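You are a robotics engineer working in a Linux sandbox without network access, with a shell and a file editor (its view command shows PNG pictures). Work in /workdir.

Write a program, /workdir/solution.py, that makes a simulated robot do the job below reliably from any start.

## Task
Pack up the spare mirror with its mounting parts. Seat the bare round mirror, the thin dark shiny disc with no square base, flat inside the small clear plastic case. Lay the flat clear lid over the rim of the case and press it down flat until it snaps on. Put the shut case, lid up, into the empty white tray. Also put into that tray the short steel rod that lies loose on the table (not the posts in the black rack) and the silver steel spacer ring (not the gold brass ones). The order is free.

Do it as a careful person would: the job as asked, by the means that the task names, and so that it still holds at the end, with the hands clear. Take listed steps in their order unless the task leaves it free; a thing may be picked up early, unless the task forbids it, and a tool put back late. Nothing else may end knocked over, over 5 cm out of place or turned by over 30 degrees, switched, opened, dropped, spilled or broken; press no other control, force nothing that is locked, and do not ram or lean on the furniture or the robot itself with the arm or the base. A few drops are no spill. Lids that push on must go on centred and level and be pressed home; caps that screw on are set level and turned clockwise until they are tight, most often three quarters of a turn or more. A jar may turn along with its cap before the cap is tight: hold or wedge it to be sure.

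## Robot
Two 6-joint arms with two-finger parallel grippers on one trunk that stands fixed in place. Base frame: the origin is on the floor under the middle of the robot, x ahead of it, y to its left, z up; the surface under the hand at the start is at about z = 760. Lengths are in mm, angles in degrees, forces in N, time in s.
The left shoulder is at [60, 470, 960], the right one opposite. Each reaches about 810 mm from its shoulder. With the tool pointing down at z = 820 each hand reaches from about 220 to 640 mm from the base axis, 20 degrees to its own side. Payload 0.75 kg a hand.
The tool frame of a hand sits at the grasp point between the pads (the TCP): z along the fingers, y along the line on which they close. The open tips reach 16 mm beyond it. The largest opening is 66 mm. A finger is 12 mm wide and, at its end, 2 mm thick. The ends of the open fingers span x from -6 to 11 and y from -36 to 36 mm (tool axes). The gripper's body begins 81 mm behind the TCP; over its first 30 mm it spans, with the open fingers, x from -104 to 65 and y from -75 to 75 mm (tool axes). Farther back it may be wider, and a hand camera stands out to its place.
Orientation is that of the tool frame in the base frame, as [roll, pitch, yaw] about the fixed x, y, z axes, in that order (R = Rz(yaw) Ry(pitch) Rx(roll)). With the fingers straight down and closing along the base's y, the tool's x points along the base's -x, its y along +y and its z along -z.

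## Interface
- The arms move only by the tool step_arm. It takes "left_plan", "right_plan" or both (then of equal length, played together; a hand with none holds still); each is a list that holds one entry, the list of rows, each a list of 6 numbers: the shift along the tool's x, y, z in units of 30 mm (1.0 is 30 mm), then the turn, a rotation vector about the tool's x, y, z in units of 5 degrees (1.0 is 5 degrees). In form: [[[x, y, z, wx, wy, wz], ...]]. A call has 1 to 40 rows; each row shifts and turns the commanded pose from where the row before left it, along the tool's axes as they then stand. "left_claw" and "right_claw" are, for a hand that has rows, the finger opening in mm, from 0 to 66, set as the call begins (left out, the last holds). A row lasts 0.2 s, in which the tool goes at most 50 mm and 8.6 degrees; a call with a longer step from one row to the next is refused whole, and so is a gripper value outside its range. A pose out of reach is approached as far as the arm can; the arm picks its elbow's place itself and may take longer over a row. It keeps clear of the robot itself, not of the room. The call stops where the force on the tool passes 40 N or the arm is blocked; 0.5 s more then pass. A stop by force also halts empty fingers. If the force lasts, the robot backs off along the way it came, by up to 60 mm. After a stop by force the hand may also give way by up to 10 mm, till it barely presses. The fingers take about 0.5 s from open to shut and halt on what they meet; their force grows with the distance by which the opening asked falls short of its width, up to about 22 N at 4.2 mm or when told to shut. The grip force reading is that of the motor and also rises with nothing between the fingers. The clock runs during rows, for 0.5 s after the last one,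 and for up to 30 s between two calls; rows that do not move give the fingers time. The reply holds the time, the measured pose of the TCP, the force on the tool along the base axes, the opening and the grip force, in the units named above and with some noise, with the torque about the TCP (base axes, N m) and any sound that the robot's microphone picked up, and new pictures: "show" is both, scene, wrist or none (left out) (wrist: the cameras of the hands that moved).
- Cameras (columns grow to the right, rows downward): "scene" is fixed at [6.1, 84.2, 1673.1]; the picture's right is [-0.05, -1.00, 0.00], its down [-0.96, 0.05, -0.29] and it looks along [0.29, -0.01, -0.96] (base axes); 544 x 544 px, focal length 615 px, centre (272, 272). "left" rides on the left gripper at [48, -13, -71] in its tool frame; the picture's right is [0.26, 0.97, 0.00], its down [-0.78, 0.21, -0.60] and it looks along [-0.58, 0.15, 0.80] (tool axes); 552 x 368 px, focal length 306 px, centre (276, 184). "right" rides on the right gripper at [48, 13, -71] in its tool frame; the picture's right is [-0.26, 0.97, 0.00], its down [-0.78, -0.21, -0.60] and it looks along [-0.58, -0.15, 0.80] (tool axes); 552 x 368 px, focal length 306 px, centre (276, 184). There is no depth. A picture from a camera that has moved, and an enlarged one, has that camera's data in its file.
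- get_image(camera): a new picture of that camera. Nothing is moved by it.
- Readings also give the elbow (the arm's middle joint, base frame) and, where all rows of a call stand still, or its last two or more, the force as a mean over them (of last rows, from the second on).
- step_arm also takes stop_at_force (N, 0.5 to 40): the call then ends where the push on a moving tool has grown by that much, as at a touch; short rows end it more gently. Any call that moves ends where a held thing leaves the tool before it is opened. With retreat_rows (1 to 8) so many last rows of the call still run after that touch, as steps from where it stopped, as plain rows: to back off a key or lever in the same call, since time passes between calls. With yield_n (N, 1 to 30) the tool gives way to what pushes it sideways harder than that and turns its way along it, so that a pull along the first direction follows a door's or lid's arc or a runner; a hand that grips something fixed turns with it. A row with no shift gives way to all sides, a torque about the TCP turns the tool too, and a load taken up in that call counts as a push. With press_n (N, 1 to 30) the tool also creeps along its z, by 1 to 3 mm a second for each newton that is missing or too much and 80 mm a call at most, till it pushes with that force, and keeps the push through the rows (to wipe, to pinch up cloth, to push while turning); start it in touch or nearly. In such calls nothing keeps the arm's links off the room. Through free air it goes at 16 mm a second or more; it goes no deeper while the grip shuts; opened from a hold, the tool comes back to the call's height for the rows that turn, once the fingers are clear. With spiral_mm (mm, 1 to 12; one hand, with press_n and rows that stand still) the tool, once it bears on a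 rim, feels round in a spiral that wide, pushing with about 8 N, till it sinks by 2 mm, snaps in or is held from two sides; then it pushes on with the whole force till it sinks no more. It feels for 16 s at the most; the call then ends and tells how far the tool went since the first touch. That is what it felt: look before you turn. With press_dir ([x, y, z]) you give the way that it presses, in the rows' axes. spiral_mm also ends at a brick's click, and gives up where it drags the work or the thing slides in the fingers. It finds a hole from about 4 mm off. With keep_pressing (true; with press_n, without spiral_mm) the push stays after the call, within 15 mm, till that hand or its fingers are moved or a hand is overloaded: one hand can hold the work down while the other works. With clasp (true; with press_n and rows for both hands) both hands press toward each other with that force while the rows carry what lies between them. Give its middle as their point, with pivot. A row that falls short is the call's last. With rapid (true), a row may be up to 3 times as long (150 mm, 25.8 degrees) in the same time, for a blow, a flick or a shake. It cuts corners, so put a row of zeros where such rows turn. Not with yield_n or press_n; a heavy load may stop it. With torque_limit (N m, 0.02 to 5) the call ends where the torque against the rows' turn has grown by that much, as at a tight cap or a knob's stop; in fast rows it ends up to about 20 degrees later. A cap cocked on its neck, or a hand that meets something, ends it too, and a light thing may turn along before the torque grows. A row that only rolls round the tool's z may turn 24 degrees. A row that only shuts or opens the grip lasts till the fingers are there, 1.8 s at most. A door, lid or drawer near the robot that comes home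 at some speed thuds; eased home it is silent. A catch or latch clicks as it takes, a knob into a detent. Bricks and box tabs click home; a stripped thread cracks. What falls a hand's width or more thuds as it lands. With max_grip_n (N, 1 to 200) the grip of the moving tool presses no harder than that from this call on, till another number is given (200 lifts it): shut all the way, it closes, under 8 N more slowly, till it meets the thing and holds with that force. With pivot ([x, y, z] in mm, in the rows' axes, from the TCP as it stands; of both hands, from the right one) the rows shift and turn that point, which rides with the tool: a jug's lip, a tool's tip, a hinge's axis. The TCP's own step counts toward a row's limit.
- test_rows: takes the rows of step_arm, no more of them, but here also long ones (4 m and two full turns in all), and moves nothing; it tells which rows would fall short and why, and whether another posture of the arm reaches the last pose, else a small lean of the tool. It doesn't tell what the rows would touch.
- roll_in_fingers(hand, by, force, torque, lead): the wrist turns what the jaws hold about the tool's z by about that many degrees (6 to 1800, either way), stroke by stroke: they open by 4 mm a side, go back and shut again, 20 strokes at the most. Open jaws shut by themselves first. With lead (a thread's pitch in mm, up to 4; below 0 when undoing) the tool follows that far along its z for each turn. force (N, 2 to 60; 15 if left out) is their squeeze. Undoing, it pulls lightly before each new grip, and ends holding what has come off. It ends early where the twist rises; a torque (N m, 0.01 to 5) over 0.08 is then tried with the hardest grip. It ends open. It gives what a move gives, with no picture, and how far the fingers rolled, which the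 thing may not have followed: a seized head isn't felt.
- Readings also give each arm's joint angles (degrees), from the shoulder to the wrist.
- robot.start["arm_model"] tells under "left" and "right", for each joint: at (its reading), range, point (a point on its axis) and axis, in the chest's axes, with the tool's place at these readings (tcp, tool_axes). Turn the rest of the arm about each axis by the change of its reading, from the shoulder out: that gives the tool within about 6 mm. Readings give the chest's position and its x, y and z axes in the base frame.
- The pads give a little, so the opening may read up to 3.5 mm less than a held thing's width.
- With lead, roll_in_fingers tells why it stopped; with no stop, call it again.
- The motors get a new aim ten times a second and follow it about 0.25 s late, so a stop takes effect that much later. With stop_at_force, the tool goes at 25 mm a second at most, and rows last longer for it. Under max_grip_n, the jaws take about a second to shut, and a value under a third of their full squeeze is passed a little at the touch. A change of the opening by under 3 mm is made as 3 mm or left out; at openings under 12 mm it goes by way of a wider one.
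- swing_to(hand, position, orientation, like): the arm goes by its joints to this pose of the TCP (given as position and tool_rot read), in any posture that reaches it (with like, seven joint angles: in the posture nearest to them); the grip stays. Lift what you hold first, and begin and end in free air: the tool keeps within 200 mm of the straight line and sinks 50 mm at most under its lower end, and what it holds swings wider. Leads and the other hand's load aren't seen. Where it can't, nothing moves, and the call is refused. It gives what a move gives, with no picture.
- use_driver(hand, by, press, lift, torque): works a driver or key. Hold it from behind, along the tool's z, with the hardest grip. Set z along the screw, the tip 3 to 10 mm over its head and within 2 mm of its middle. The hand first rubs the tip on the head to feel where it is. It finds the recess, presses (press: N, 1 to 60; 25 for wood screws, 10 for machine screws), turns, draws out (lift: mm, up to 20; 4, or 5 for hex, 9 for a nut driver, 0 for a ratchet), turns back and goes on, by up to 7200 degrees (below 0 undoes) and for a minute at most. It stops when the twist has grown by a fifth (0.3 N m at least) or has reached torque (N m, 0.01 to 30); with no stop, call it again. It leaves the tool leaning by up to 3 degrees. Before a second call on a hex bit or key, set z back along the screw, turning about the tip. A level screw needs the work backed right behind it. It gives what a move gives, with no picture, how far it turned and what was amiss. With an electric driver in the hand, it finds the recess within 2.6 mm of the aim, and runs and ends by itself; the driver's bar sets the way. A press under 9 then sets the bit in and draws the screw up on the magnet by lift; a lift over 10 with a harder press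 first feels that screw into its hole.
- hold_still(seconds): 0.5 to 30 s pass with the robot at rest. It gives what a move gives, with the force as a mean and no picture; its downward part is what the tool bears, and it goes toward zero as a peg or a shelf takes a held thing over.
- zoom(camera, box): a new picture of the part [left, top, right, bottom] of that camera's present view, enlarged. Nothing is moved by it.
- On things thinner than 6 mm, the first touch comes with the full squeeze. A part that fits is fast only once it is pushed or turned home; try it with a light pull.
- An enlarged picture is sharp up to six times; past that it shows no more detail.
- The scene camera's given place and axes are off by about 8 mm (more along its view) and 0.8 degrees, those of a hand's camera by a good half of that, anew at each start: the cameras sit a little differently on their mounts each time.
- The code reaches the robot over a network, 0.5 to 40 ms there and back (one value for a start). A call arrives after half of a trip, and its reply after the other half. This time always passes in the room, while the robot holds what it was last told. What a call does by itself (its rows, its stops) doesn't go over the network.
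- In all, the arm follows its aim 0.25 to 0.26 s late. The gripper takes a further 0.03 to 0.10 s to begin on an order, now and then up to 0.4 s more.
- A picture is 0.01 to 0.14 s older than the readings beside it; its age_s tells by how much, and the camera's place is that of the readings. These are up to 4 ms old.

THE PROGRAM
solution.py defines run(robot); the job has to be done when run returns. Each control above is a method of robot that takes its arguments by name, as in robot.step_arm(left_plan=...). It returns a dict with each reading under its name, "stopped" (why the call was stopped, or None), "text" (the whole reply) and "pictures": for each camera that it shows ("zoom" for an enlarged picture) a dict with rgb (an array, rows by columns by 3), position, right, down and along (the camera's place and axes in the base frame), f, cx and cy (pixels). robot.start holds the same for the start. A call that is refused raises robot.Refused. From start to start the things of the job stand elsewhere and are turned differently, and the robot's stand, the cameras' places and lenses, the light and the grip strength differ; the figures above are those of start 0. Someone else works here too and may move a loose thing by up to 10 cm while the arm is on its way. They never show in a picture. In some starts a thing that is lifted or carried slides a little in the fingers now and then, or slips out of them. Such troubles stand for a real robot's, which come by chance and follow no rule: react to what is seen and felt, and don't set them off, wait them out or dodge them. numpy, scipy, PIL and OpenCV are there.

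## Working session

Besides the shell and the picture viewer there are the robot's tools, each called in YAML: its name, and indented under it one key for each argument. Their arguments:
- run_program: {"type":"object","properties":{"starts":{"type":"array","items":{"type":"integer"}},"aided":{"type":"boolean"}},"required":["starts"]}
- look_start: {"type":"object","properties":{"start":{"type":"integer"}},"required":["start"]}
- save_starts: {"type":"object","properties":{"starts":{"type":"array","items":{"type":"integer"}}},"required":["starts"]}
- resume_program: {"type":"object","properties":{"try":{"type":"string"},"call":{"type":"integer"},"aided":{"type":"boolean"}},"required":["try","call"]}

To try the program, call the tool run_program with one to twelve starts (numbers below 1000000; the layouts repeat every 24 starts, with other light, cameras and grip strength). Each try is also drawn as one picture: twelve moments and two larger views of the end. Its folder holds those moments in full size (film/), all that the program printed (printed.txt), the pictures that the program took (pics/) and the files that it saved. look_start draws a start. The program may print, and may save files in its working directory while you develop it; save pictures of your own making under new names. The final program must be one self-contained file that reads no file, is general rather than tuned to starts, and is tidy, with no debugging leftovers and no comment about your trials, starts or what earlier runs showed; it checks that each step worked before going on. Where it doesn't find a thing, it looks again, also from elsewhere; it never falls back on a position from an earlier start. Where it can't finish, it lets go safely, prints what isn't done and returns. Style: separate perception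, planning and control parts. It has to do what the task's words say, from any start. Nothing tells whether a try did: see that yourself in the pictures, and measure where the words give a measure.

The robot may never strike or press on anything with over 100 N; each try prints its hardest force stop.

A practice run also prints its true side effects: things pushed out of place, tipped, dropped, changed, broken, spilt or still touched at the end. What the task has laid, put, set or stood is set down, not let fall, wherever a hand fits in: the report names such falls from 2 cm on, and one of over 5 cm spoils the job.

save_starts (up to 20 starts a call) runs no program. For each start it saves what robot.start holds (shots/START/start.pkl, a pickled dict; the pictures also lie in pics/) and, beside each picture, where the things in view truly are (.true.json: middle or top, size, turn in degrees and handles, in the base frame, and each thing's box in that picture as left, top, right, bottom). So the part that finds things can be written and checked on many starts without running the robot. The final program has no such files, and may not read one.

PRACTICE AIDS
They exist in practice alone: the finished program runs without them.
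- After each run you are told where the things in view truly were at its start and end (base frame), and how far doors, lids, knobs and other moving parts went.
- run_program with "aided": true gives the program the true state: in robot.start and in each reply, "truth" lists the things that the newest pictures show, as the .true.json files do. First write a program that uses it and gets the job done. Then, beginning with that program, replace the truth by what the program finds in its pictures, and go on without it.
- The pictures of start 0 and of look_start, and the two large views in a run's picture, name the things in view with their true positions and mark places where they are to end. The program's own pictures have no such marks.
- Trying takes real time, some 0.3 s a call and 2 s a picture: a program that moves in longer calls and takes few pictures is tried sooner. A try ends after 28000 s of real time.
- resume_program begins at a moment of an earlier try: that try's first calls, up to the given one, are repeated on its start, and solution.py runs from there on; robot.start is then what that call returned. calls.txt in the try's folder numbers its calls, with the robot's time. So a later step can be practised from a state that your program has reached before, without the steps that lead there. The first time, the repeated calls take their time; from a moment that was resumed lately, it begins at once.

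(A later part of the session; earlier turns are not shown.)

```bash
cd /workdir && cat src/p8_job.py
```

```text
# --------------------------------------------------------------------------------------
# The job
# --------------------------------------------------------------------------------------

BOARD = Grid((150, -400), (600, 560), 0.75)
WORK_LOW, WORK_HIGH = (170, -330), (570, 500)
PARKING = {"left": (300, 500, 1000), "right": (300, -460, 1000)}
LOOKOUTS = ([(200, y) for y in (-230, -130, -30, 70, 170, 270, 370)]
            + [(320, y) for y in (320, 190, 60, -70, -200)])
OUTWARD = {"left": 1, "right": -1}
HOVER = TABLE + 46  # fingertips of an empty hand that looks at its work
HIGH = TABLE + 140  # fingertips clear of the room


def at_level(p, z):
    return raised(p, z - p[2, 3])


def stepped_back(hand, distance):
    return nudged(hand, np.r_[-distance * rot_z(heading(hand))[:, 0], 0, 0, 0])


def in_view(hand, kind):
    """From over a thing, a hand stands back until its camera shows the thing's near end."""
    return stepped_back(hand, max(kind.length / 2 - 20, 0))


def is_near(a, b, distance):
    """True if two poses differ by less than this many mm, and degrees of heading."""
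    return (np.linalg.norm(a[:2, 3] - b[:2, 3]) < distance
            and abs(wrap(heading(a) - heading(b))) < distance * DEG)


class Job:
    """Keeps track of the things, and works until all of them are where they belong."""

    def __init__(self, robot):
        self.robot = robot
        self.arms = {side: Arm(robot, side) for side in PARKING}
        self.board = self.planner = None
        self.things = {}
        self.shut = False
        self.astray = None  # a thing that was no longer where it had been seen
        self.tried = []  # hand poses from which a thing could not be seen or taken
        self.failures = Counter()  # how often moving each kind of thing has gone wrong

    # ---- What is where ----

    def note(self, thing):
        """Records a thing's place; what rides on it moves along."""
        kind, old = thing.kind, self.things.get(thing.kind)
        if old is not None:
            turn = wrap(old.yaw - thing.yaw)
            turn = turn if kind.round else np.pi * round(turn / np.pi)
            thing = replace(thing, pose=thing.pose @ pose(rot_z(turn), (0, 0, 0)))
            self.shift(kind, thing.pose)
        self.things[kind] = thing

    def shift(self, kind, new_pose):
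        change = new_pose @ inverse(self.things[kind].pose)
        for rider in riders(kind, self.things):
            self.things[rider] = Thing(rider, change @ self.things[rider].pose)
        self.things[kind] = Thing(kind, new_pose)

    def others(self, kind):
        return apart_from(kind, self.things)

    def is_inside(self, kind, container):
        return (kind in self.things and container in self.things
                and is_in(self.things[kind], self.things[container]))

    def is_covered(self):
        return LID in riders(CASE, self.things)

    def undone(self):
        """The parts of the job that are still to do, in the order in which to try them."""
        parts = [("the mirror is not in the case", MIRROR, CASE, self.shut or self.is_inside(MIRROR, CASE)),
                 ("the lid is not snapped on", LID, CASE, self.shut),
                 ("the case is not in the tray", CASE, TRAY, self.is_inside(CASE, TRAY)),
                 ("the spacer ring is not in the tray", SPACER, TRAY, self.is_inside(SPACER, TRAY)),
                 ("the rod is not in the tray", ROD, TRAY, self.is_inside(ROD, TRAY))]
        return [part[:3] for part in parts if not part[3]]

    # ---- Looking ----

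    def survey(self):
        """Finds all things with the scene camera, and what that misses with the hand cameras."""
        self.clear_hands()
        places = Grid((200, -260), (541, 441), 20).points().reshape(-1, 2)
        view = photograph(self.robot, places, self.board and self.board.scene_pose)
        self.board = self.board or Board([view], BOARD)
        edges, missing = EdgeMap(view, WORK_LOW, WORK_HIGH, TABLE + 10), []
        for kind in KINDS:
            if not self.spot(kind, edges, missing):
                missing.append(kind)
        if self.planner is None:
            self.planner = Planner({side: arm.error for side, arm in self.arms.items()},
                                   find_clutter(self.board, self.things.values(), BOARD), self.board.front)
        hints = [hint for kind in missing for hint in
                 (self.things.get(kind), find(kind, edges, self.board, self.others(kind), 0.2)) if hint]
        self.search(missing, hints)
        self.astray = None

    def recognise(self, kind, view, vet=True):
        """A thing as the view shows it about where it was, or the rod anywhere in the tray."""
        thing = self.things.get(kind)
        thing = thing and confirm(thing, past_rim(view, thing, self.others(kind)), vet)
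        if thing is None and kind is ROD and TRAY in self.things:
            return find_rod_in(self.things[TRAY], view, self.others(ROD))
        return thing

    def spot(self, kind, edges, missing):
        """Looks for a thing all over a view, first where it was. True if its place is known.

        A lid on the case hardly shows from afar. It and the mirror under it are taken to be
        still there, unless the lid is loose and turns up elsewhere.
        """
        covered = kind in (LID, MIRROR) and self.is_covered()
        if covered and (self.shut or kind is MIRROR or CASE in missing):
            return True
        others = [thing for thing in self.others(kind) if thing.kind not in missing
                  and KINDS.index(thing.kind) < KINDS.index(kind)]
        thing = None if covered else self.recognise(kind, edges.view)
        if thing is None or not fits_among(thing, others):
            thing = find(kind, edges, self.board, others)
        if thing is not None:
            self.note(thing)
        return covered or thing is not None

    def search(self, missing, hints):
        """Looks with the hand cameras, first at the hints, until these kinds are found."""
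        for xy in [np.maximum(hint.xy - (50, 0), (200, -np.inf)) for hint in hints] + LOOKOUTS:
            if not missing:
                return
            lookout = self.planner.lookout(at_height(xy, HIGH - 30))
            if lookout is None:
                continue
            arm = self.arms[lookout[0]]
            self.bring(arm, lookout[1], 66)
            edges = EdgeMap(arm.look(self.board), np.maximum(np.subtract(xy, (150, 230)), WORK_LOW),
                            np.minimum(np.add(xy, (270, 230)), WORK_HIGH), TABLE + 10)
            for kind in list(missing):
                if self.spot(kind, edges, missing):
                    missing.remove(kind)
        for kind in missing:
            print(f"the {kind.name} is nowhere to be seen")
            self.things.pop(kind, None)
        if LID in missing and self.is_inside(MIRROR, CASE):  # it may have fallen onto the case
            self.things[LID] = Thing(LID, raised(self.things[CASE].pose, CASE.height))

    def look(self, arm):
        """A view from where the hand is. It also tells how a held thing lies in the fingers."""
        view = arm.look(self.board)
        if arm.held is not None:
            self.check_hold(arm)
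            arm.held = Thing(arm.held.kind, inverse(arm.pose) @ as_held(arm.load, view).pose)
            view = without(view, arm.load)
        return view

    def glance(self, arm, kind, vet=True):
        """Looks at a thing from where the hand is. True if it is seen."""
        thing = self.recognise(kind, self.look(arm), vet)
        # A hand sees only a part of the tray, and places it less well than the scene camera.
        if thing is not None and not (kind is TRAY and is_near(thing.pose, self.things[TRAY].pose, 4)):
            self.note(thing)
        return thing is not None

    def sight(self, arm, kind):
        """Looks at a thing from where the empty hand is, and if need be from a little elsewhere."""
        start = arm.pose
        if self.glance(arm, kind):
            return
        asides = [nudged(stepped_back(start, back), np.array([0, 0, 20, 0, 0, turn * DEG]))
                  for back, turn in ((35, 0), (15, 25), (15, -25), (-15, 0))]
        for aside in [aside for aside in asides if arm.error.joints_for(aside) is not None][:2]:
            arm.move(aside)
            if self.glance(arm, kind):
                return
        self.tried.append(start)
        raise Trouble(f"the {kind.name} is not where it was")

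    def sight_base(self, arm, base, goal):
        """Looks past the held thing at the base on which it is to go."""
        view, kind = self.look(arm), arm.held.kind
        for standpoint in self.planner.standpoints(arm.side, kind, goal, inverse(arm.held.pose),
                                                   self.things[base], self.things, view, arm.mount):
            self.carry(arm, standpoint)
            if self.glance(arm, base):
                return
        self.astray = self.things[base]
        raise Trouble(f"the {base.name} is not where it was")

    def sight_through_lid(self, arm):
        """Looks at case and mirror through the held lid. True if lid and case are both made out."""
        view = arm.look(self.board)
        case = settle(self.things[CASE], view, 4)
        if case.support < 0.8 or not is_just_there(arm.load, view):
            return False
        self.note(case)
        if is_gone(self.things[MIRROR], view):
            raise Trouble("the mirror does not show in the case")
        return True

    # ---- Getting about ----

    def park(self, arm):
        parking = pose(np.eye(3), PARKING[arm.side])
        if np.linalg.norm(arm.pose[:3, 3] - parking[:3, 3]) > 60:
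            arm.rise(HIGH, speed=30)
            arm.move(parking, opening=66)

    def bring(self, arm, target, opening):
        """Takes an empty hand to a pose over the table, once the other one is out of the way."""
        for other in self.arms.values():
            if other is not arm:
                self.park(other)
        for x, y, turn in ((320, 100, 0), (290, 180, 0), (300, 30, -30), (260, 260, -60)):
            if not arm.error.fixes:
                outward = OUTWARD[arm.side]
                arm.move(pose(rot_z(outward * turn * DEG), (x, outward * y, HIGH + 25)), opening=66)
                arm.look(self.board)
        if not arm.error.fixes:
            raise Trouble(f"the {arm.side} hand's camera cannot make out the table")
        arm.rise(HOVER)
        over = [at_level(target, HIGH - 30)] if arm.pose[2, 3] > HIGH and target[2, 3] < HIGH - 40 else []
        arm.move(*over, target, opening=opening)

    # ---- Handling ----

    def check_hold(self, arm):
        if not arm.is_holding():
            raise Trouble(f"the {arm.side} hand does not hold the {arm.held.kind.name}")

    def take(self, kind, base):
        """Picks a thing up in a way that suits its next place. Returns the arm that holds it."""
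        for attempt in range(4):
            plan, expected = self.plan(kind, base), self.things[kind].pose
            arm, grip = self.arms[plan.side], grip_of(kind, plan.grasp)
            hover = at_level(expected @ plan.grasp, max(HOVER, expected[2, 3] + kind.height + 18))
            self.bring(arm, in_view(hover, kind), grip.opening)
            self.sight(arm, kind)
            if not (is_near(self.things[kind].pose, expected, 10)
                    and self.planner.reaches(arm.side, self.things[kind].pose @ plan.grasp)):
                continue
            expected = self.things[kind].pose
            arm.move(raised(expected @ plan.grasp, kind.height - grip.tip + 5), speed=15)
            seen = self.glance(arm, kind, vet=False)
            if (seen or attempt) and is_near(self.things[kind].pose, expected, 4):
                break
        else:
            raise Trouble(f"the {kind.name} does not stay where it is seen")
        thing = self.things[kind]
        self.tried.append(thing.pose @ plan.grasp)
        arm.lower(thing.pose @ plan.grasp)
        arm.grip(grip.force)
        arm.held = centred(thing, arm.pose)
        self.check_hold(arm)
        arm.move(raised(arm.pose, CARRY - thing.foot), speed=12)
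        self.check_hold(arm)
        self.tried.pop()
        return arm

    def carry(self, arm, place):
        """Takes the held thing, at carrying height, over this pose."""
        arm.rise(arm.pose[2, 3] + CARRY - arm.load.foot)
        arm.move(at_level(place, CARRY) @ inverse(arm.held.pose), speed=25)

    def goal(self, arm, base, near=None):
        kind = arm.held.kind
        goal = self.planner.best_goal(arm.side, kind, inverse(arm.held.pose), base, self.things, near)
        if goal is None:
            raise Trouble(f"the {arm.side} arm has no place to put the {kind.name}")
        return goal

    def line_up(self, arm, base):
        """Brings the held thing just over its place on the base. Returns that place."""
        kind, goal = arm.held.kind, self.goal(arm, base)
        for _ in range(4):
            self.sight_base(arm, base, goal)
            goal = self.goal(arm, base, goal)
            self.carry(arm, goal)
            over_rim = at_level(goal, self.things[base].foot + base.height + 6)
            arm.move(over_rim @ inverse(arm.held.pose), speed=8)
            if kind is LID and self.sight_through_lid(arm):
                return self.goal(arm, base, goal)
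            if kind is not LID and not is_gone(self.things[base], self.look(arm)):
                return goal
        raise Trouble(f"the {kind.name} cannot be lined up with the {base.name}")

    def set_on_table(self, arm, goal):
        self.carry(arm, goal)
        self.look(arm)
        self.set_down(arm, goal)

    def set_down(self, arm, goal):
        """Lowers the held thing to rest, lets go and draws back to where it is in view."""
        kind, grasp = arm.held.kind, inverse(arm.held.pose)
        self.check_hold(arm)
        if arm.load.foot > goal[2, 3] + 13:
            arm.move(raised(goal, 9) @ grasp, speed=8)
        arm.lower(raised(goal, 0.4) @ grasp)
        placed = arm.load
        self.shift(kind, lying(kind, placed.xy, placed.yaw, goal[2, 3]).pose)
        arm.open(grip_of(kind, grasp).release)
        top = at_level(arm.pose, max(HOVER, goal[2, 3] + kind.height + 22))
        arm.move(raised(top, -12), in_view(top, kind), speed=12)

    def press_lid(self, arm):
        """Presses the lid, which lies on the case, home: gently, and if need be firmly."""
        lid = self.things[LID]
        top = pose(arm.pose[:3, :3], (*lid.xy, lid.foot + LID.height + 0.7))
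        arm.look(self.board)
        arm.move(raised(top, 10), speed=10, opening=16)
        for forces in (range(4, 37, 4), (15, 30, 58)):
            if not arm.snapped:
                arm.lower(top)
                arm.press(forces)
                arm.rise(top[2, 3] + 10)
        arm.move(in_view(at_level(top, HOVER + 5), LID), opening=66)
        self.shut = arm.snapped
        self.sight(arm, CASE if self.shut else LID)

    def lifts_case(self, arm):
        """True if the case has come up with the lid, which is then snapped on."""
        standing, view = self.things[CASE], arm.look(self.board)
        hanging = Thing(CASE, raised(arm.load.pose, -LID_REST))
        return settle(hanging, view, 3).support > settle(standing, view, 3).support + 0.05

    def let_go(self, arm):
        """Sets down what a hand still holds, on a free place or else right where it is."""
        load, grasp = arm.load, inverse(arm.held.pose)
        refuge = self.planner.refuge(arm.side, load, grasp, self.things, self.astray)
        here = lying(load.kind, load.xy, load.yaw, level_for(load.kind, load.xy, self.others(load.kind)))
        for goal in (refuge, here.pose):
            try:
                if goal is not None and arm.is_holding():
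                    self.set_on_table(arm, goal)
            except Trouble as trouble:
                print(trouble)
        if arm.held is not None:
            arm.open(grip_of(load.kind, grasp).release)

    def free_lid(self):
        """Takes the case elsewhere, so that a lid which leans on it comes to lie flat."""
        self.astray = self.things[CASE]
        self.let_go(self.take(CASE, None))
        raise Trouble("the lid has to be looked for anew")

    # ---- The order of work ----

    def plan(self, kind, base):
        plan = self.planner.transfer(kind, base, self.things, self.tried)
        if not np.isfinite(plan.cost):
            raise Trouble(f"no arm can move the {kind.name}")
        return plan

    def next_move(self):
        """The thing to move next and its base, which is None for the shared zone; or None."""
        undone = [part[1:] for part in self.undone()]
        packing = [part for part in undone if CASE in part]
        moves = []
        for kind, base in packing[:1] + [part for part in undone if CASE not in part]:
            if kind not in self.things or base not in self.things or self.failures[kind] > 7:
                continue
            if base is CASE and not self.planner.is_shared(self.things[CASE]):
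                moves.append((self.planner.transfer(CASE, None, self.things).cost, CASE, None))
            cost = self.planner.transfer(kind, base, self.things).cost
            if cost == np.inf or (cost > EASY and not self.planner.is_shared(self.things[kind])):
                moves.append((self.planner.transfer(kind, None, self.things).cost + 4, kind, None))
            moves.append((cost, kind, base))
        return min(moves, key=lambda move: max(move[0], EASY + 4))[1:] if moves else None

    def carry_out(self, kind, base):
        """Moves a thing onto its base, or with no base into the shared zone, and checks it there."""
        if kind is LID and self.failures[LID] % 3 == 2:
            self.free_lid()
        covers = kind is LID and self.is_covered()
        arm = self.take(kind, base)
        if covers and self.lifts_case(arm):
            self.shut = True
            self.set_down(arm, raised(self.things[CASE].pose, LID_REST))
            self.sight(arm, CASE)
        elif (kind, base) == (LID, CASE):
            self.set_down(arm, self.line_up(arm, base))
            self.press_lid(arm)
        else:
            if base is None:
                self.set_on_table(arm, self.goal(arm, None))
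            else:
                self.set_down(arm, self.line_up(arm, base))
            self.sight(arm, kind)

    def clear_hands(self):
        """Empties both hands and takes them away from the work."""
        for arm in sorted(self.arms.values(), key=lambda arm: arm.held is None):
            try:
                if arm.held is not None:
                    self.let_go(arm)
                self.park(arm)
            except Trouble as trouble:
                print(trouble)

    def run(self):
        """Works till a fresh survey leaves nothing to do. Any trouble calls for a survey too."""
        move = None
        for _ in range(45):
            try:
                if move is None:
                    self.survey()
                    move = self.next_move()
                    if move is None:
                        break
                self.carry_out(*move)
                move = self.next_move()
            except (Trouble, ValueError, cv2.error, self.robot.Refused) as trouble:
                print(trouble)
                self.failures.update((move or ())[:1])
                move = None
        self.clear_hands()
        print("; ".join(part[0] for part in self.undone()) or "the job is done")


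def run(robot):
    Job(robot).run()
```

```bash
cd /workdir && cat src/p0_head.py src/p3_edges.py src/p5_hand.py
```

```text
"""Pack the spare mirror in its case and put case, rod and spacer ring into the tray.

Lengths are in mm and angles in radians unless a name or comment says otherwise.
"""
import copy
import itertools
from collections import Counter
from dataclasses import dataclass, replace

import cv2
import numpy as np
from scipy import ndimage
from scipy.spatial import cKDTree
from scipy.spatial.transform import Rotation

TABLE = 760.0
HOLE_PITCH = 25.0
TILE = 290.0  # stretch of table in one enlargement
DEG = np.pi / 180


# --------------------------------------------------------------------------------------
# Geometry
# --------------------------------------------------------------------------------------

def rot(vector):
    return Rotation.from_rotvec(vector).as_matrix()


def rotvec(matrix):
    return Rotation.from_matrix(matrix).as_rotvec()


def rot_z(angle):
    c, s = np.cos(angle), np.sin(angle)
    return np.array([[c, -s, 0], [s, c, 0], [0, 0, 1.0]])


def pose(rotation, position):
    out = np.eye(4)
    out[:3, :3], out[:3, 3] = rotation, position
    return out


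def inverse(p):
    return pose(p[:3, :3].T, -p[:3, :3].T @ p[:3, 3])


def apply(p, points):
    return np.asarray(points, float) @ p[:3, :3].T + p[:3, 3]


def nudged(p, twist):
    """The pose shifted by twist[:3] and turned in place by twist[3:], both in outer axes."""
    return pose(rot(twist[3:]) @ p[:3, :3], p[:3, 3] + twist[:3])


def twist_between(a, b):
    return np.r_[b[:3, 3] - a[:3, 3], rotvec(b[:3, :3] @ a[:3, :3].T)]


def heading(p):
    return np.arctan2(p[..., 1, 0], p[..., 0, 0])


def raised(p, height):
    return nudged(p, np.array([0, 0, height, 0, 0, 0.0]))


def wrap(angle, period=2 * np.pi):
    return (angle + period / 2) % period - period / 2


def at_height(xy, z):
    xy = np.asarray(xy, float)
    return np.concatenate([xy, np.full(xy.shape[:-1] + (1,), float(z))], -1)


class Trouble(Exception):
    """A step did not work out as planned."""


# --------------------------------------------------------------------------------------
# Perception: fitting wire models to edges
# --------------------------------------------------------------------------------------
# A wire is an array of short 3D strokes, shaped (n, 2, 3), along the edges of a thing.

def strokes(corners, spacing):
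    """A wire along a polyline."""
    corners = np.asarray(corners, float)
    along = np.r_[0, np.cumsum(np.linalg.norm(np.diff(corners, axis=0), axis=1))]
    count = max(1, int(round(along[-1] / spacing)))
    at = (np.arange(count)[:, None] + [0.4, 0.6]) * along[-1] / count
    return np.stack([np.interp(at, along, corners[:, k]) for k in range(3)], -1)


def edge_profiles(view, wire, reach):
    """Crisp-edge strength across each stroke, with the strokes' pixels and normals."""
    ends = view.project(wire)
    middle, tangent = ends.mean(1), ends[:, 1] - ends[:, 0]
    tangent /= np.linalg.norm(tangent, axis=1, keepdims=True) + 1e-9
    normal = tangent[:, ::-1] * (1, -1)
    offsets = np.arange(-reach - 4, reach + 4.1, 0.5)
    pixels = middle[:, None] + offsets[:, None] * normal[:, None]
    tone = np.mean([cv2.remap(view.tone, (pixels + k * tangent[:, None]).astype(np.float32), None,
                              cv2.INTER_LINEAR, borderMode=cv2.BORDER_REPLICATE)
                    for k in (-2, -1, 0, 1, 2)], 0)
    fine, coarse = (ndimage.gaussian_filter1d(tone, s, axis=1, order=1) for s in (1.2, 4.0))
    strength = np.linalg.norm(fine, axis=2) - np.linalg.norm(coarse, axis=2)
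    shown = view.shows(pixels)
    return middle, normal, offsets, np.maximum(2 * strength, 0) * shown, shown[:, len(offsets) // 2]


def fit_wire(view, wire_of, doubt, slack):
    """Moves a wire model onto the edges, which lie within about `slack` mm of it.

    `wire_of(values)` builds the wire; the values start at zero and may be off by `doubt`.
    """
    values = np.zeros(len(doubt))
    for widths in ((1.0, 0.8, 0.6, 0.45), (0.35, 0.25, 0.15, 0.0, 0.0)):
        base, wire = values, wire_of(values)
        span = min(slack * float(view.pixels_per_mm(wire.mean((0, 1)))), 20)
        middle, normal, offsets, strength, shown = edge_profiles(
            view, wire, np.ceil(2 * span * widths[0]))
        jac = np.column_stack([
            ((view.project(wire_of(base + d)).mean(1) - middle) * normal).sum(1) / d.sum()
            for d in np.diag(doubt * 1e-3)])[shown]
        peaks = strength >= ndimage.maximum_filter1d(strength, 3, axis=1)
        power = (ndimage.maximum_filter1d(peaks, 3, axis=1) * strength ** 2
                 / (0.2 * ndimage.maximum_filter1d(strength, 5, axis=1) ** 1.5 + 0.015 ** 2))[shown]
        for width in widths:
            sigma = max(width * span, 0.9)
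            pull = power * np.exp(-0.5 * ((offsets - (jac @ (values - base))[:, None]) / sigma) ** 2)
            total = pull.sum(1) + 1e-9
            weight = total / (total + 0.7) / sigma ** 2
            values = base + np.linalg.solve(
                np.diag(doubt ** -2) + jac.T @ (jac * weight[:, None]),
                jac.T @ (weight * (pull @ offsets) / total) - base / doubt ** 2)
    return values


def scan_wire(view, wire_of, limits, contrast):
    """The values, tried all over a grid within these limits, that put a wire best on the edges."""
    wire = wire_of(np.zeros(len(limits)))
    pixels = view.project(wire).mean(1)
    moves = np.array([view.project(wire_of(d)).mean(1) - pixels for d in np.diag(limits)])
    sizes = np.linalg.norm(moves, axis=2)[:, view.shows(pixels)].max(1, initial=0)
    _, normal, offsets, strength, shown = edge_profiles(view, wire, np.ceil(sizes.sum()))
    counts = 2 * np.minimum(np.ceil(sizes / 1.3), 14).astype(int) + 1
    grid = np.array(list(itertools.product(*(np.linspace(-1, 1, n) * (n > 1) for n in counts))), np.float32)
    hits = ndimage.maximum_filter1d(strength / (strength + contrast), 3, axis=1)[shown]
    index = 2 * (grid @ np.float32((moves * normal).sum(2)[:, shown]) - offsets[0])
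    score = hits[np.arange(len(hits)), np.clip(np.rint(index).astype(int), 0, len(offsets) - 1)].sum(1)
    return limits * grid[np.argmax(score - 0.02 * len(hits) * (grid ** 2).sum(1))]


def wire_support(view, wire, contrast):
    """The share of the visible wire that lies on edges of this contrast, and the visible share."""
    _, _, offsets, strength, shown = edge_profiles(view, wire, 1)
    hits = np.minimum(strength[shown][:, np.abs(offsets) <= 1].max(1) / contrast, 1)
    return hits.sum() / max(len(hits), 12), shown.mean()


def box_wire(length, width, z, corner, spacing=2.0):
    """The four straight sides of a rounded rectangle, running anticlockwise."""
    a, b = length / 2, width / 2
    c, d = a - corner, b - corner
    sides = (((a, -d), (a, d)), ((c, b), (-c, b)), ((-a, d), (-a, -d)), ((-c, -b), (c, -b)))
    return np.concatenate([strokes(at_height(side, z), spacing) for side in sides])


def circle_wire(radius, z, count=40):
    angles = (np.arange(count)[:, None] + [0.4, 0.6]) * 2 * np.pi / count
    return at_height(radius * np.stack([np.cos(angles), np.sin(angles)], -1), z)


def sideways(wire, eye):
    """Unit vectors across each stroke as the eye sees it; outward on an anticlockwise wire."""
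    across = np.cross(wire[:, 1] - wire[:, 0], eye - wire[:, 0])
    return (across / np.linalg.norm(across, axis=1, keepdims=True))[:, None]


def faces(wire, eye):
    """Where the upright wall under an anticlockwise wire faces the eye."""
    return sideways(wire, eye)[:, 0, 2] < 0


# --------------------------------------------------------------------------------------
# Perception: the hands
# --------------------------------------------------------------------------------------
# A hand's frame lies midway between its fingertips. z points up the fingers, y along the
# line on which they close, and the hand camera looks toward +x.

HAND_IN_TOOL = pose(np.diag([-1.0, 1, -1]), (2.8, 0, 17.0))
KNUCKLES = np.array(list(itertools.product((-14, 14), (-50, 50), (72,))), float)
TRUNK_FRONT = 188.0  # down at the table, the robot keeps the knuckles beyond this x


def finger_section(opening, side, height):
    """Corners of a finger at this height over its tip: inner near, inner far, outer far, near."""
    near, far = -4.87 - 0.207 * height, 4.87 + 0.349 * height
    inner = side * (opening / 2 + 0.094 * height)
    outer = side * (opening / 2 + 2.0 + 0.426 * height)
    return np.array([[near, inner, height], [far, inner, height],
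                     [far, outer, height], [near, outer, height]])


def finger_outline(opening, height):
    """The fingers' outline as the hand camera sees it; the dark side is always the same."""
    parts = []
    for side in (-1, 1):
        tip, top = finger_section(opening, side, 0), finger_section(opening, side, height)
        for a, b in ((top[3], tip[3]), (tip[0], tip[1]), (tip[1], top[1])):
            parts.append(strokes([a, b][::-side], 1.0)[1:-1])
    return np.concatenate(parts)


def find_mount(view, mount, opening):
    """The camera's true pose on its hand, from the outline of the open fingers; or None."""
    def sample(image, pixels):
        return cv2.remap(image, pixels.astype(np.float32), None, cv2.INTER_LINEAR,
                         borderMode=cv2.BORDER_REPLICATE)

    def across(wire, camera):
        ends = view.project(wire, camera)
        tangent = ends[:, 1] - ends[:, 0]
        return ends.mean(1), tangent[:, ::-1] * (1, -1) / np.linalg.norm(tangent, axis=1)[:, None]

    grey, wire = view.rgb[..., :2].mean(2), finger_outline(opening, 15)
    _, normal = across(wire, mount)
    shifts = np.array(list(itertools.product(np.arange(-14.0, 14.1), repeat=3)))
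    pixels = view.project(wire.mean(1) - shifts[:, None], mount)
    dark = blur(np.clip(grey, 30, 90), 1)
    contrast = (sample(dark, pixels + 2 * normal) - sample(dark, pixels - 2 * normal)).mean(1)
    twist, prior = np.r_[shifts[contrast.argmax()], 0, 0, 0], np.r_[[4.0] * 3, [0.3 * DEG] * 3]
    offsets = np.arange(-5, 5.1, 0.25)
    for height in (15, 30, 30):
        wire = finger_outline(opening, height)
        middle, normal = across(wire, nudged(mount, twist))
        profiles = sample(grey, middle[:, None] + offsets[:, None] * normal[:, None])
        slopes = ndimage.gaussian_filter1d(profiles, 2.5, axis=1, order=1)
        miss = offsets[slopes.argmax(1)]
        good = (slopes.max(1) > 2.5) & (np.abs(miss) < 4.6) & view.shows(middle, 6)

        def residuals(x):
            moved = view.project(wire.mean(1), nudged(mount, x)) - middle
            return np.r_[(((moved * normal).sum(1) - miss) / np.hypot(0.5, miss))[good], x / prior]

        twist, _ = gauss_newton(residuals, twist, TWIST_STEPS, 2)
    return nudged(mount, twist) if np.mean(good & (np.abs(miss) < 1.1)) > 0.55 else None


def mask_fingers(view, mount, opening):
    """Marks the part of a hand view that the fingers hide."""
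    hidden = np.zeros_like(view.valid)
    for side in (-1, 1):
        finger = np.vstack([finger_section(opening, side, height) for height in (0, 62)])
        knuckle = np.array(list(itertools.product(
            (-18, 20), side * (opening / 2 + np.array([8, 46])), (55, 78))))
        for corners in (finger, knuckle):
            hull = cv2.convexHull(np.rint(view.project(corners, mount)).astype(np.int32))
            cv2.fillConvexPoly(hidden, hull, 1)
    view.valid = 1 - cv2.dilate(hidden, disc(4 * view.f / 306))


class Chain:
    """Kinematics of an arm: between joint readings and the pose that they give the hand."""

    def __init__(self, start, side):
        model = {key: np.array(value) for key, value in start["arm_model"][side].items()}
        chest = pose(np.transpose(start["chest axes"]), start["chest position"])
        self.used = used = np.linalg.norm(model["axis"], axis=1) > 0.5
        self.rest, self.limits = DEG * model["at"][used], DEG * model["range"][used]
        self.points = apply(chest, model["point"][used])
        self.axes = model["axis"][used] @ chest[:3, :3].T
        self.axes /= np.linalg.norm(self.axes, axis=1, keepdims=True)
        tool = pose(Rotation.from_matrix(model["tool_axes"].T).as_matrix(), model["tcp"])
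        self.hand = chest @ tool @ HAND_IN_TOOL
        self.shoulder, self.wrist = self.points[1], apply(inverse(self.hand), self.points[4])

    def forward(self, joints):
        """The hand's pose, and its twist for each joint's turn."""
        moved, axes, points = np.eye(4), [], []
        turns = rot(self.axes * (joints - self.rest)[:, None])
        for axis, point, turn in zip(self.axes, self.points, turns):
            axes.append(moved[:3, :3] @ axis)
            points.append(apply(moved, point))
            moved = moved @ pose(turn, point - turn @ point)
        hand = moved @ self.hand
        return hand, np.hstack([np.cross(axes, hand[:3, 3] - np.array(points)), axes]).T

    def solve(self, hand, near):
        """Joint angles for this pose, or None if it is out of reach."""
        joints = np.array(near, float)
        for _ in range(60):
            now, jac = self.forward(joints)
            step = np.linalg.lstsq(jac, twist_between(now, hand), rcond=None)[0]
            joints += step * min(1, 0.3 / (np.abs(step).max() + 1e-12))
            if np.abs(step).max() < 1e-5:
                return wrap(joints)
        return None

    def posture(self, hand):
        """Joint angles for this pose in the arm's usual posture, or None."""
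        def bearing(p):
            return np.angle((apply(p, self.wrist) - self.shoulder)[:2] @ [1, 1j])

        near = self.rest.copy()
        near[0] += wrap(bearing(hand) - bearing(self.hand)) * self.axes[0, 2]
        rough, jac = self.forward(near)
        near[5] += twist_between(rough, hand)[3:] @ jac[3:, 5]
        return self.solve(hand, near)

    def allows(self, joints):
        margin = 8 * DEG
        return bool(np.all((joints > self.limits[:, 0] + margin) & (joints < self.limits[:, 1] - margin)))


class PoseError:
    """How far a hand truly lies from its reading, learnt from camera fixes.

    A Gaussian process: joint offsets, sag and frame offsets, and a smooth remainder.
    """
    NOISE = np.r_[[0.3] * 3, [0.1 * DEG] * 3]
    REMAINDER = np.r_[[1.2] * 3, [0.3 * DEG] * 3]
    RANGE = DEG * np.array([25, 25, 30, 25, 30, 60])

    def __init__(self, chain):
        self.chain, self.fixes = chain, []
        self.inverse, self.weights = np.zeros((0, 0)), np.zeros(0)

    def _effects(self, joints):
        hand, jac = self.chain.forward(joints)
        frame = np.eye(6)
        frame[:3, 3:] = np.cross(np.eye(3), hand[:3, 3] - (350, 0, TABLE)).T
        return np.hstack([jac * 2 * DEG, jac * jac[2] / 500 * DEG,
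                          frame * np.r_[[7] * 3, [0.4 * DEG] * 3],
                          np.kron(np.eye(2), hand[:3, :3]) * np.r_[[1.5] * 3, [0.5 * DEG] * 3]])

    def _kernel(self, joints, effects):
        blocks = [effects @ other_effects.T + np.diag(self.REMAINDER ** 2)
                  * np.exp(-0.5 * np.sum(((joints - other) / self.RANGE) ** 2))
                  for other, other_effects, _ in self.fixes]
        return np.hstack([np.zeros((6, 0))] + blocks)

    def add(self, joints, true_pose):
        twist = twist_between(self.chain.forward(joints)[0], true_pose)
        self.fixes = self.fixes[-29:] + [(joints, self._effects(joints), twist)]
        age = np.arange(len(self.fixes))[::-1]
        noise = np.outer(1 + np.minimum(age, 2), self.NOISE).ravel()
        kernel = np.vstack([self._kernel(*fix[:2]) for fix in self.fixes])
        self.inverse = np.linalg.inv(kernel + np.diag(noise ** 2))
        self.weights = self.inverse @ np.concatenate([fix[2] for fix in self.fixes])

    def twist(self, joints):
        return self._kernel(joints, self._effects(joints)) @ self.weights

    def joints_for(self, target):
        """Joint readings at which the hand truly has this pose; None if it is out of reach."""
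        joints = self.chain.posture(target)
        for _ in range(3):
            if joints is not None:
                joints = self.chain.solve(nudged(target, -self.twist(joints)), joints)
        return joints if joints is not None and self.chain.allows(joints) else None

    def doubt(self, joints):
        """How far off the corrected position may still be."""
        effects = self._effects(joints)
        kernel = self._kernel(joints, effects)
        spread = effects @ effects.T + np.diag(self.REMAINDER ** 2) - kernel @ self.inverse @ kernel.T
        return float(np.sqrt(np.diag(spread)[:2].max()))
```

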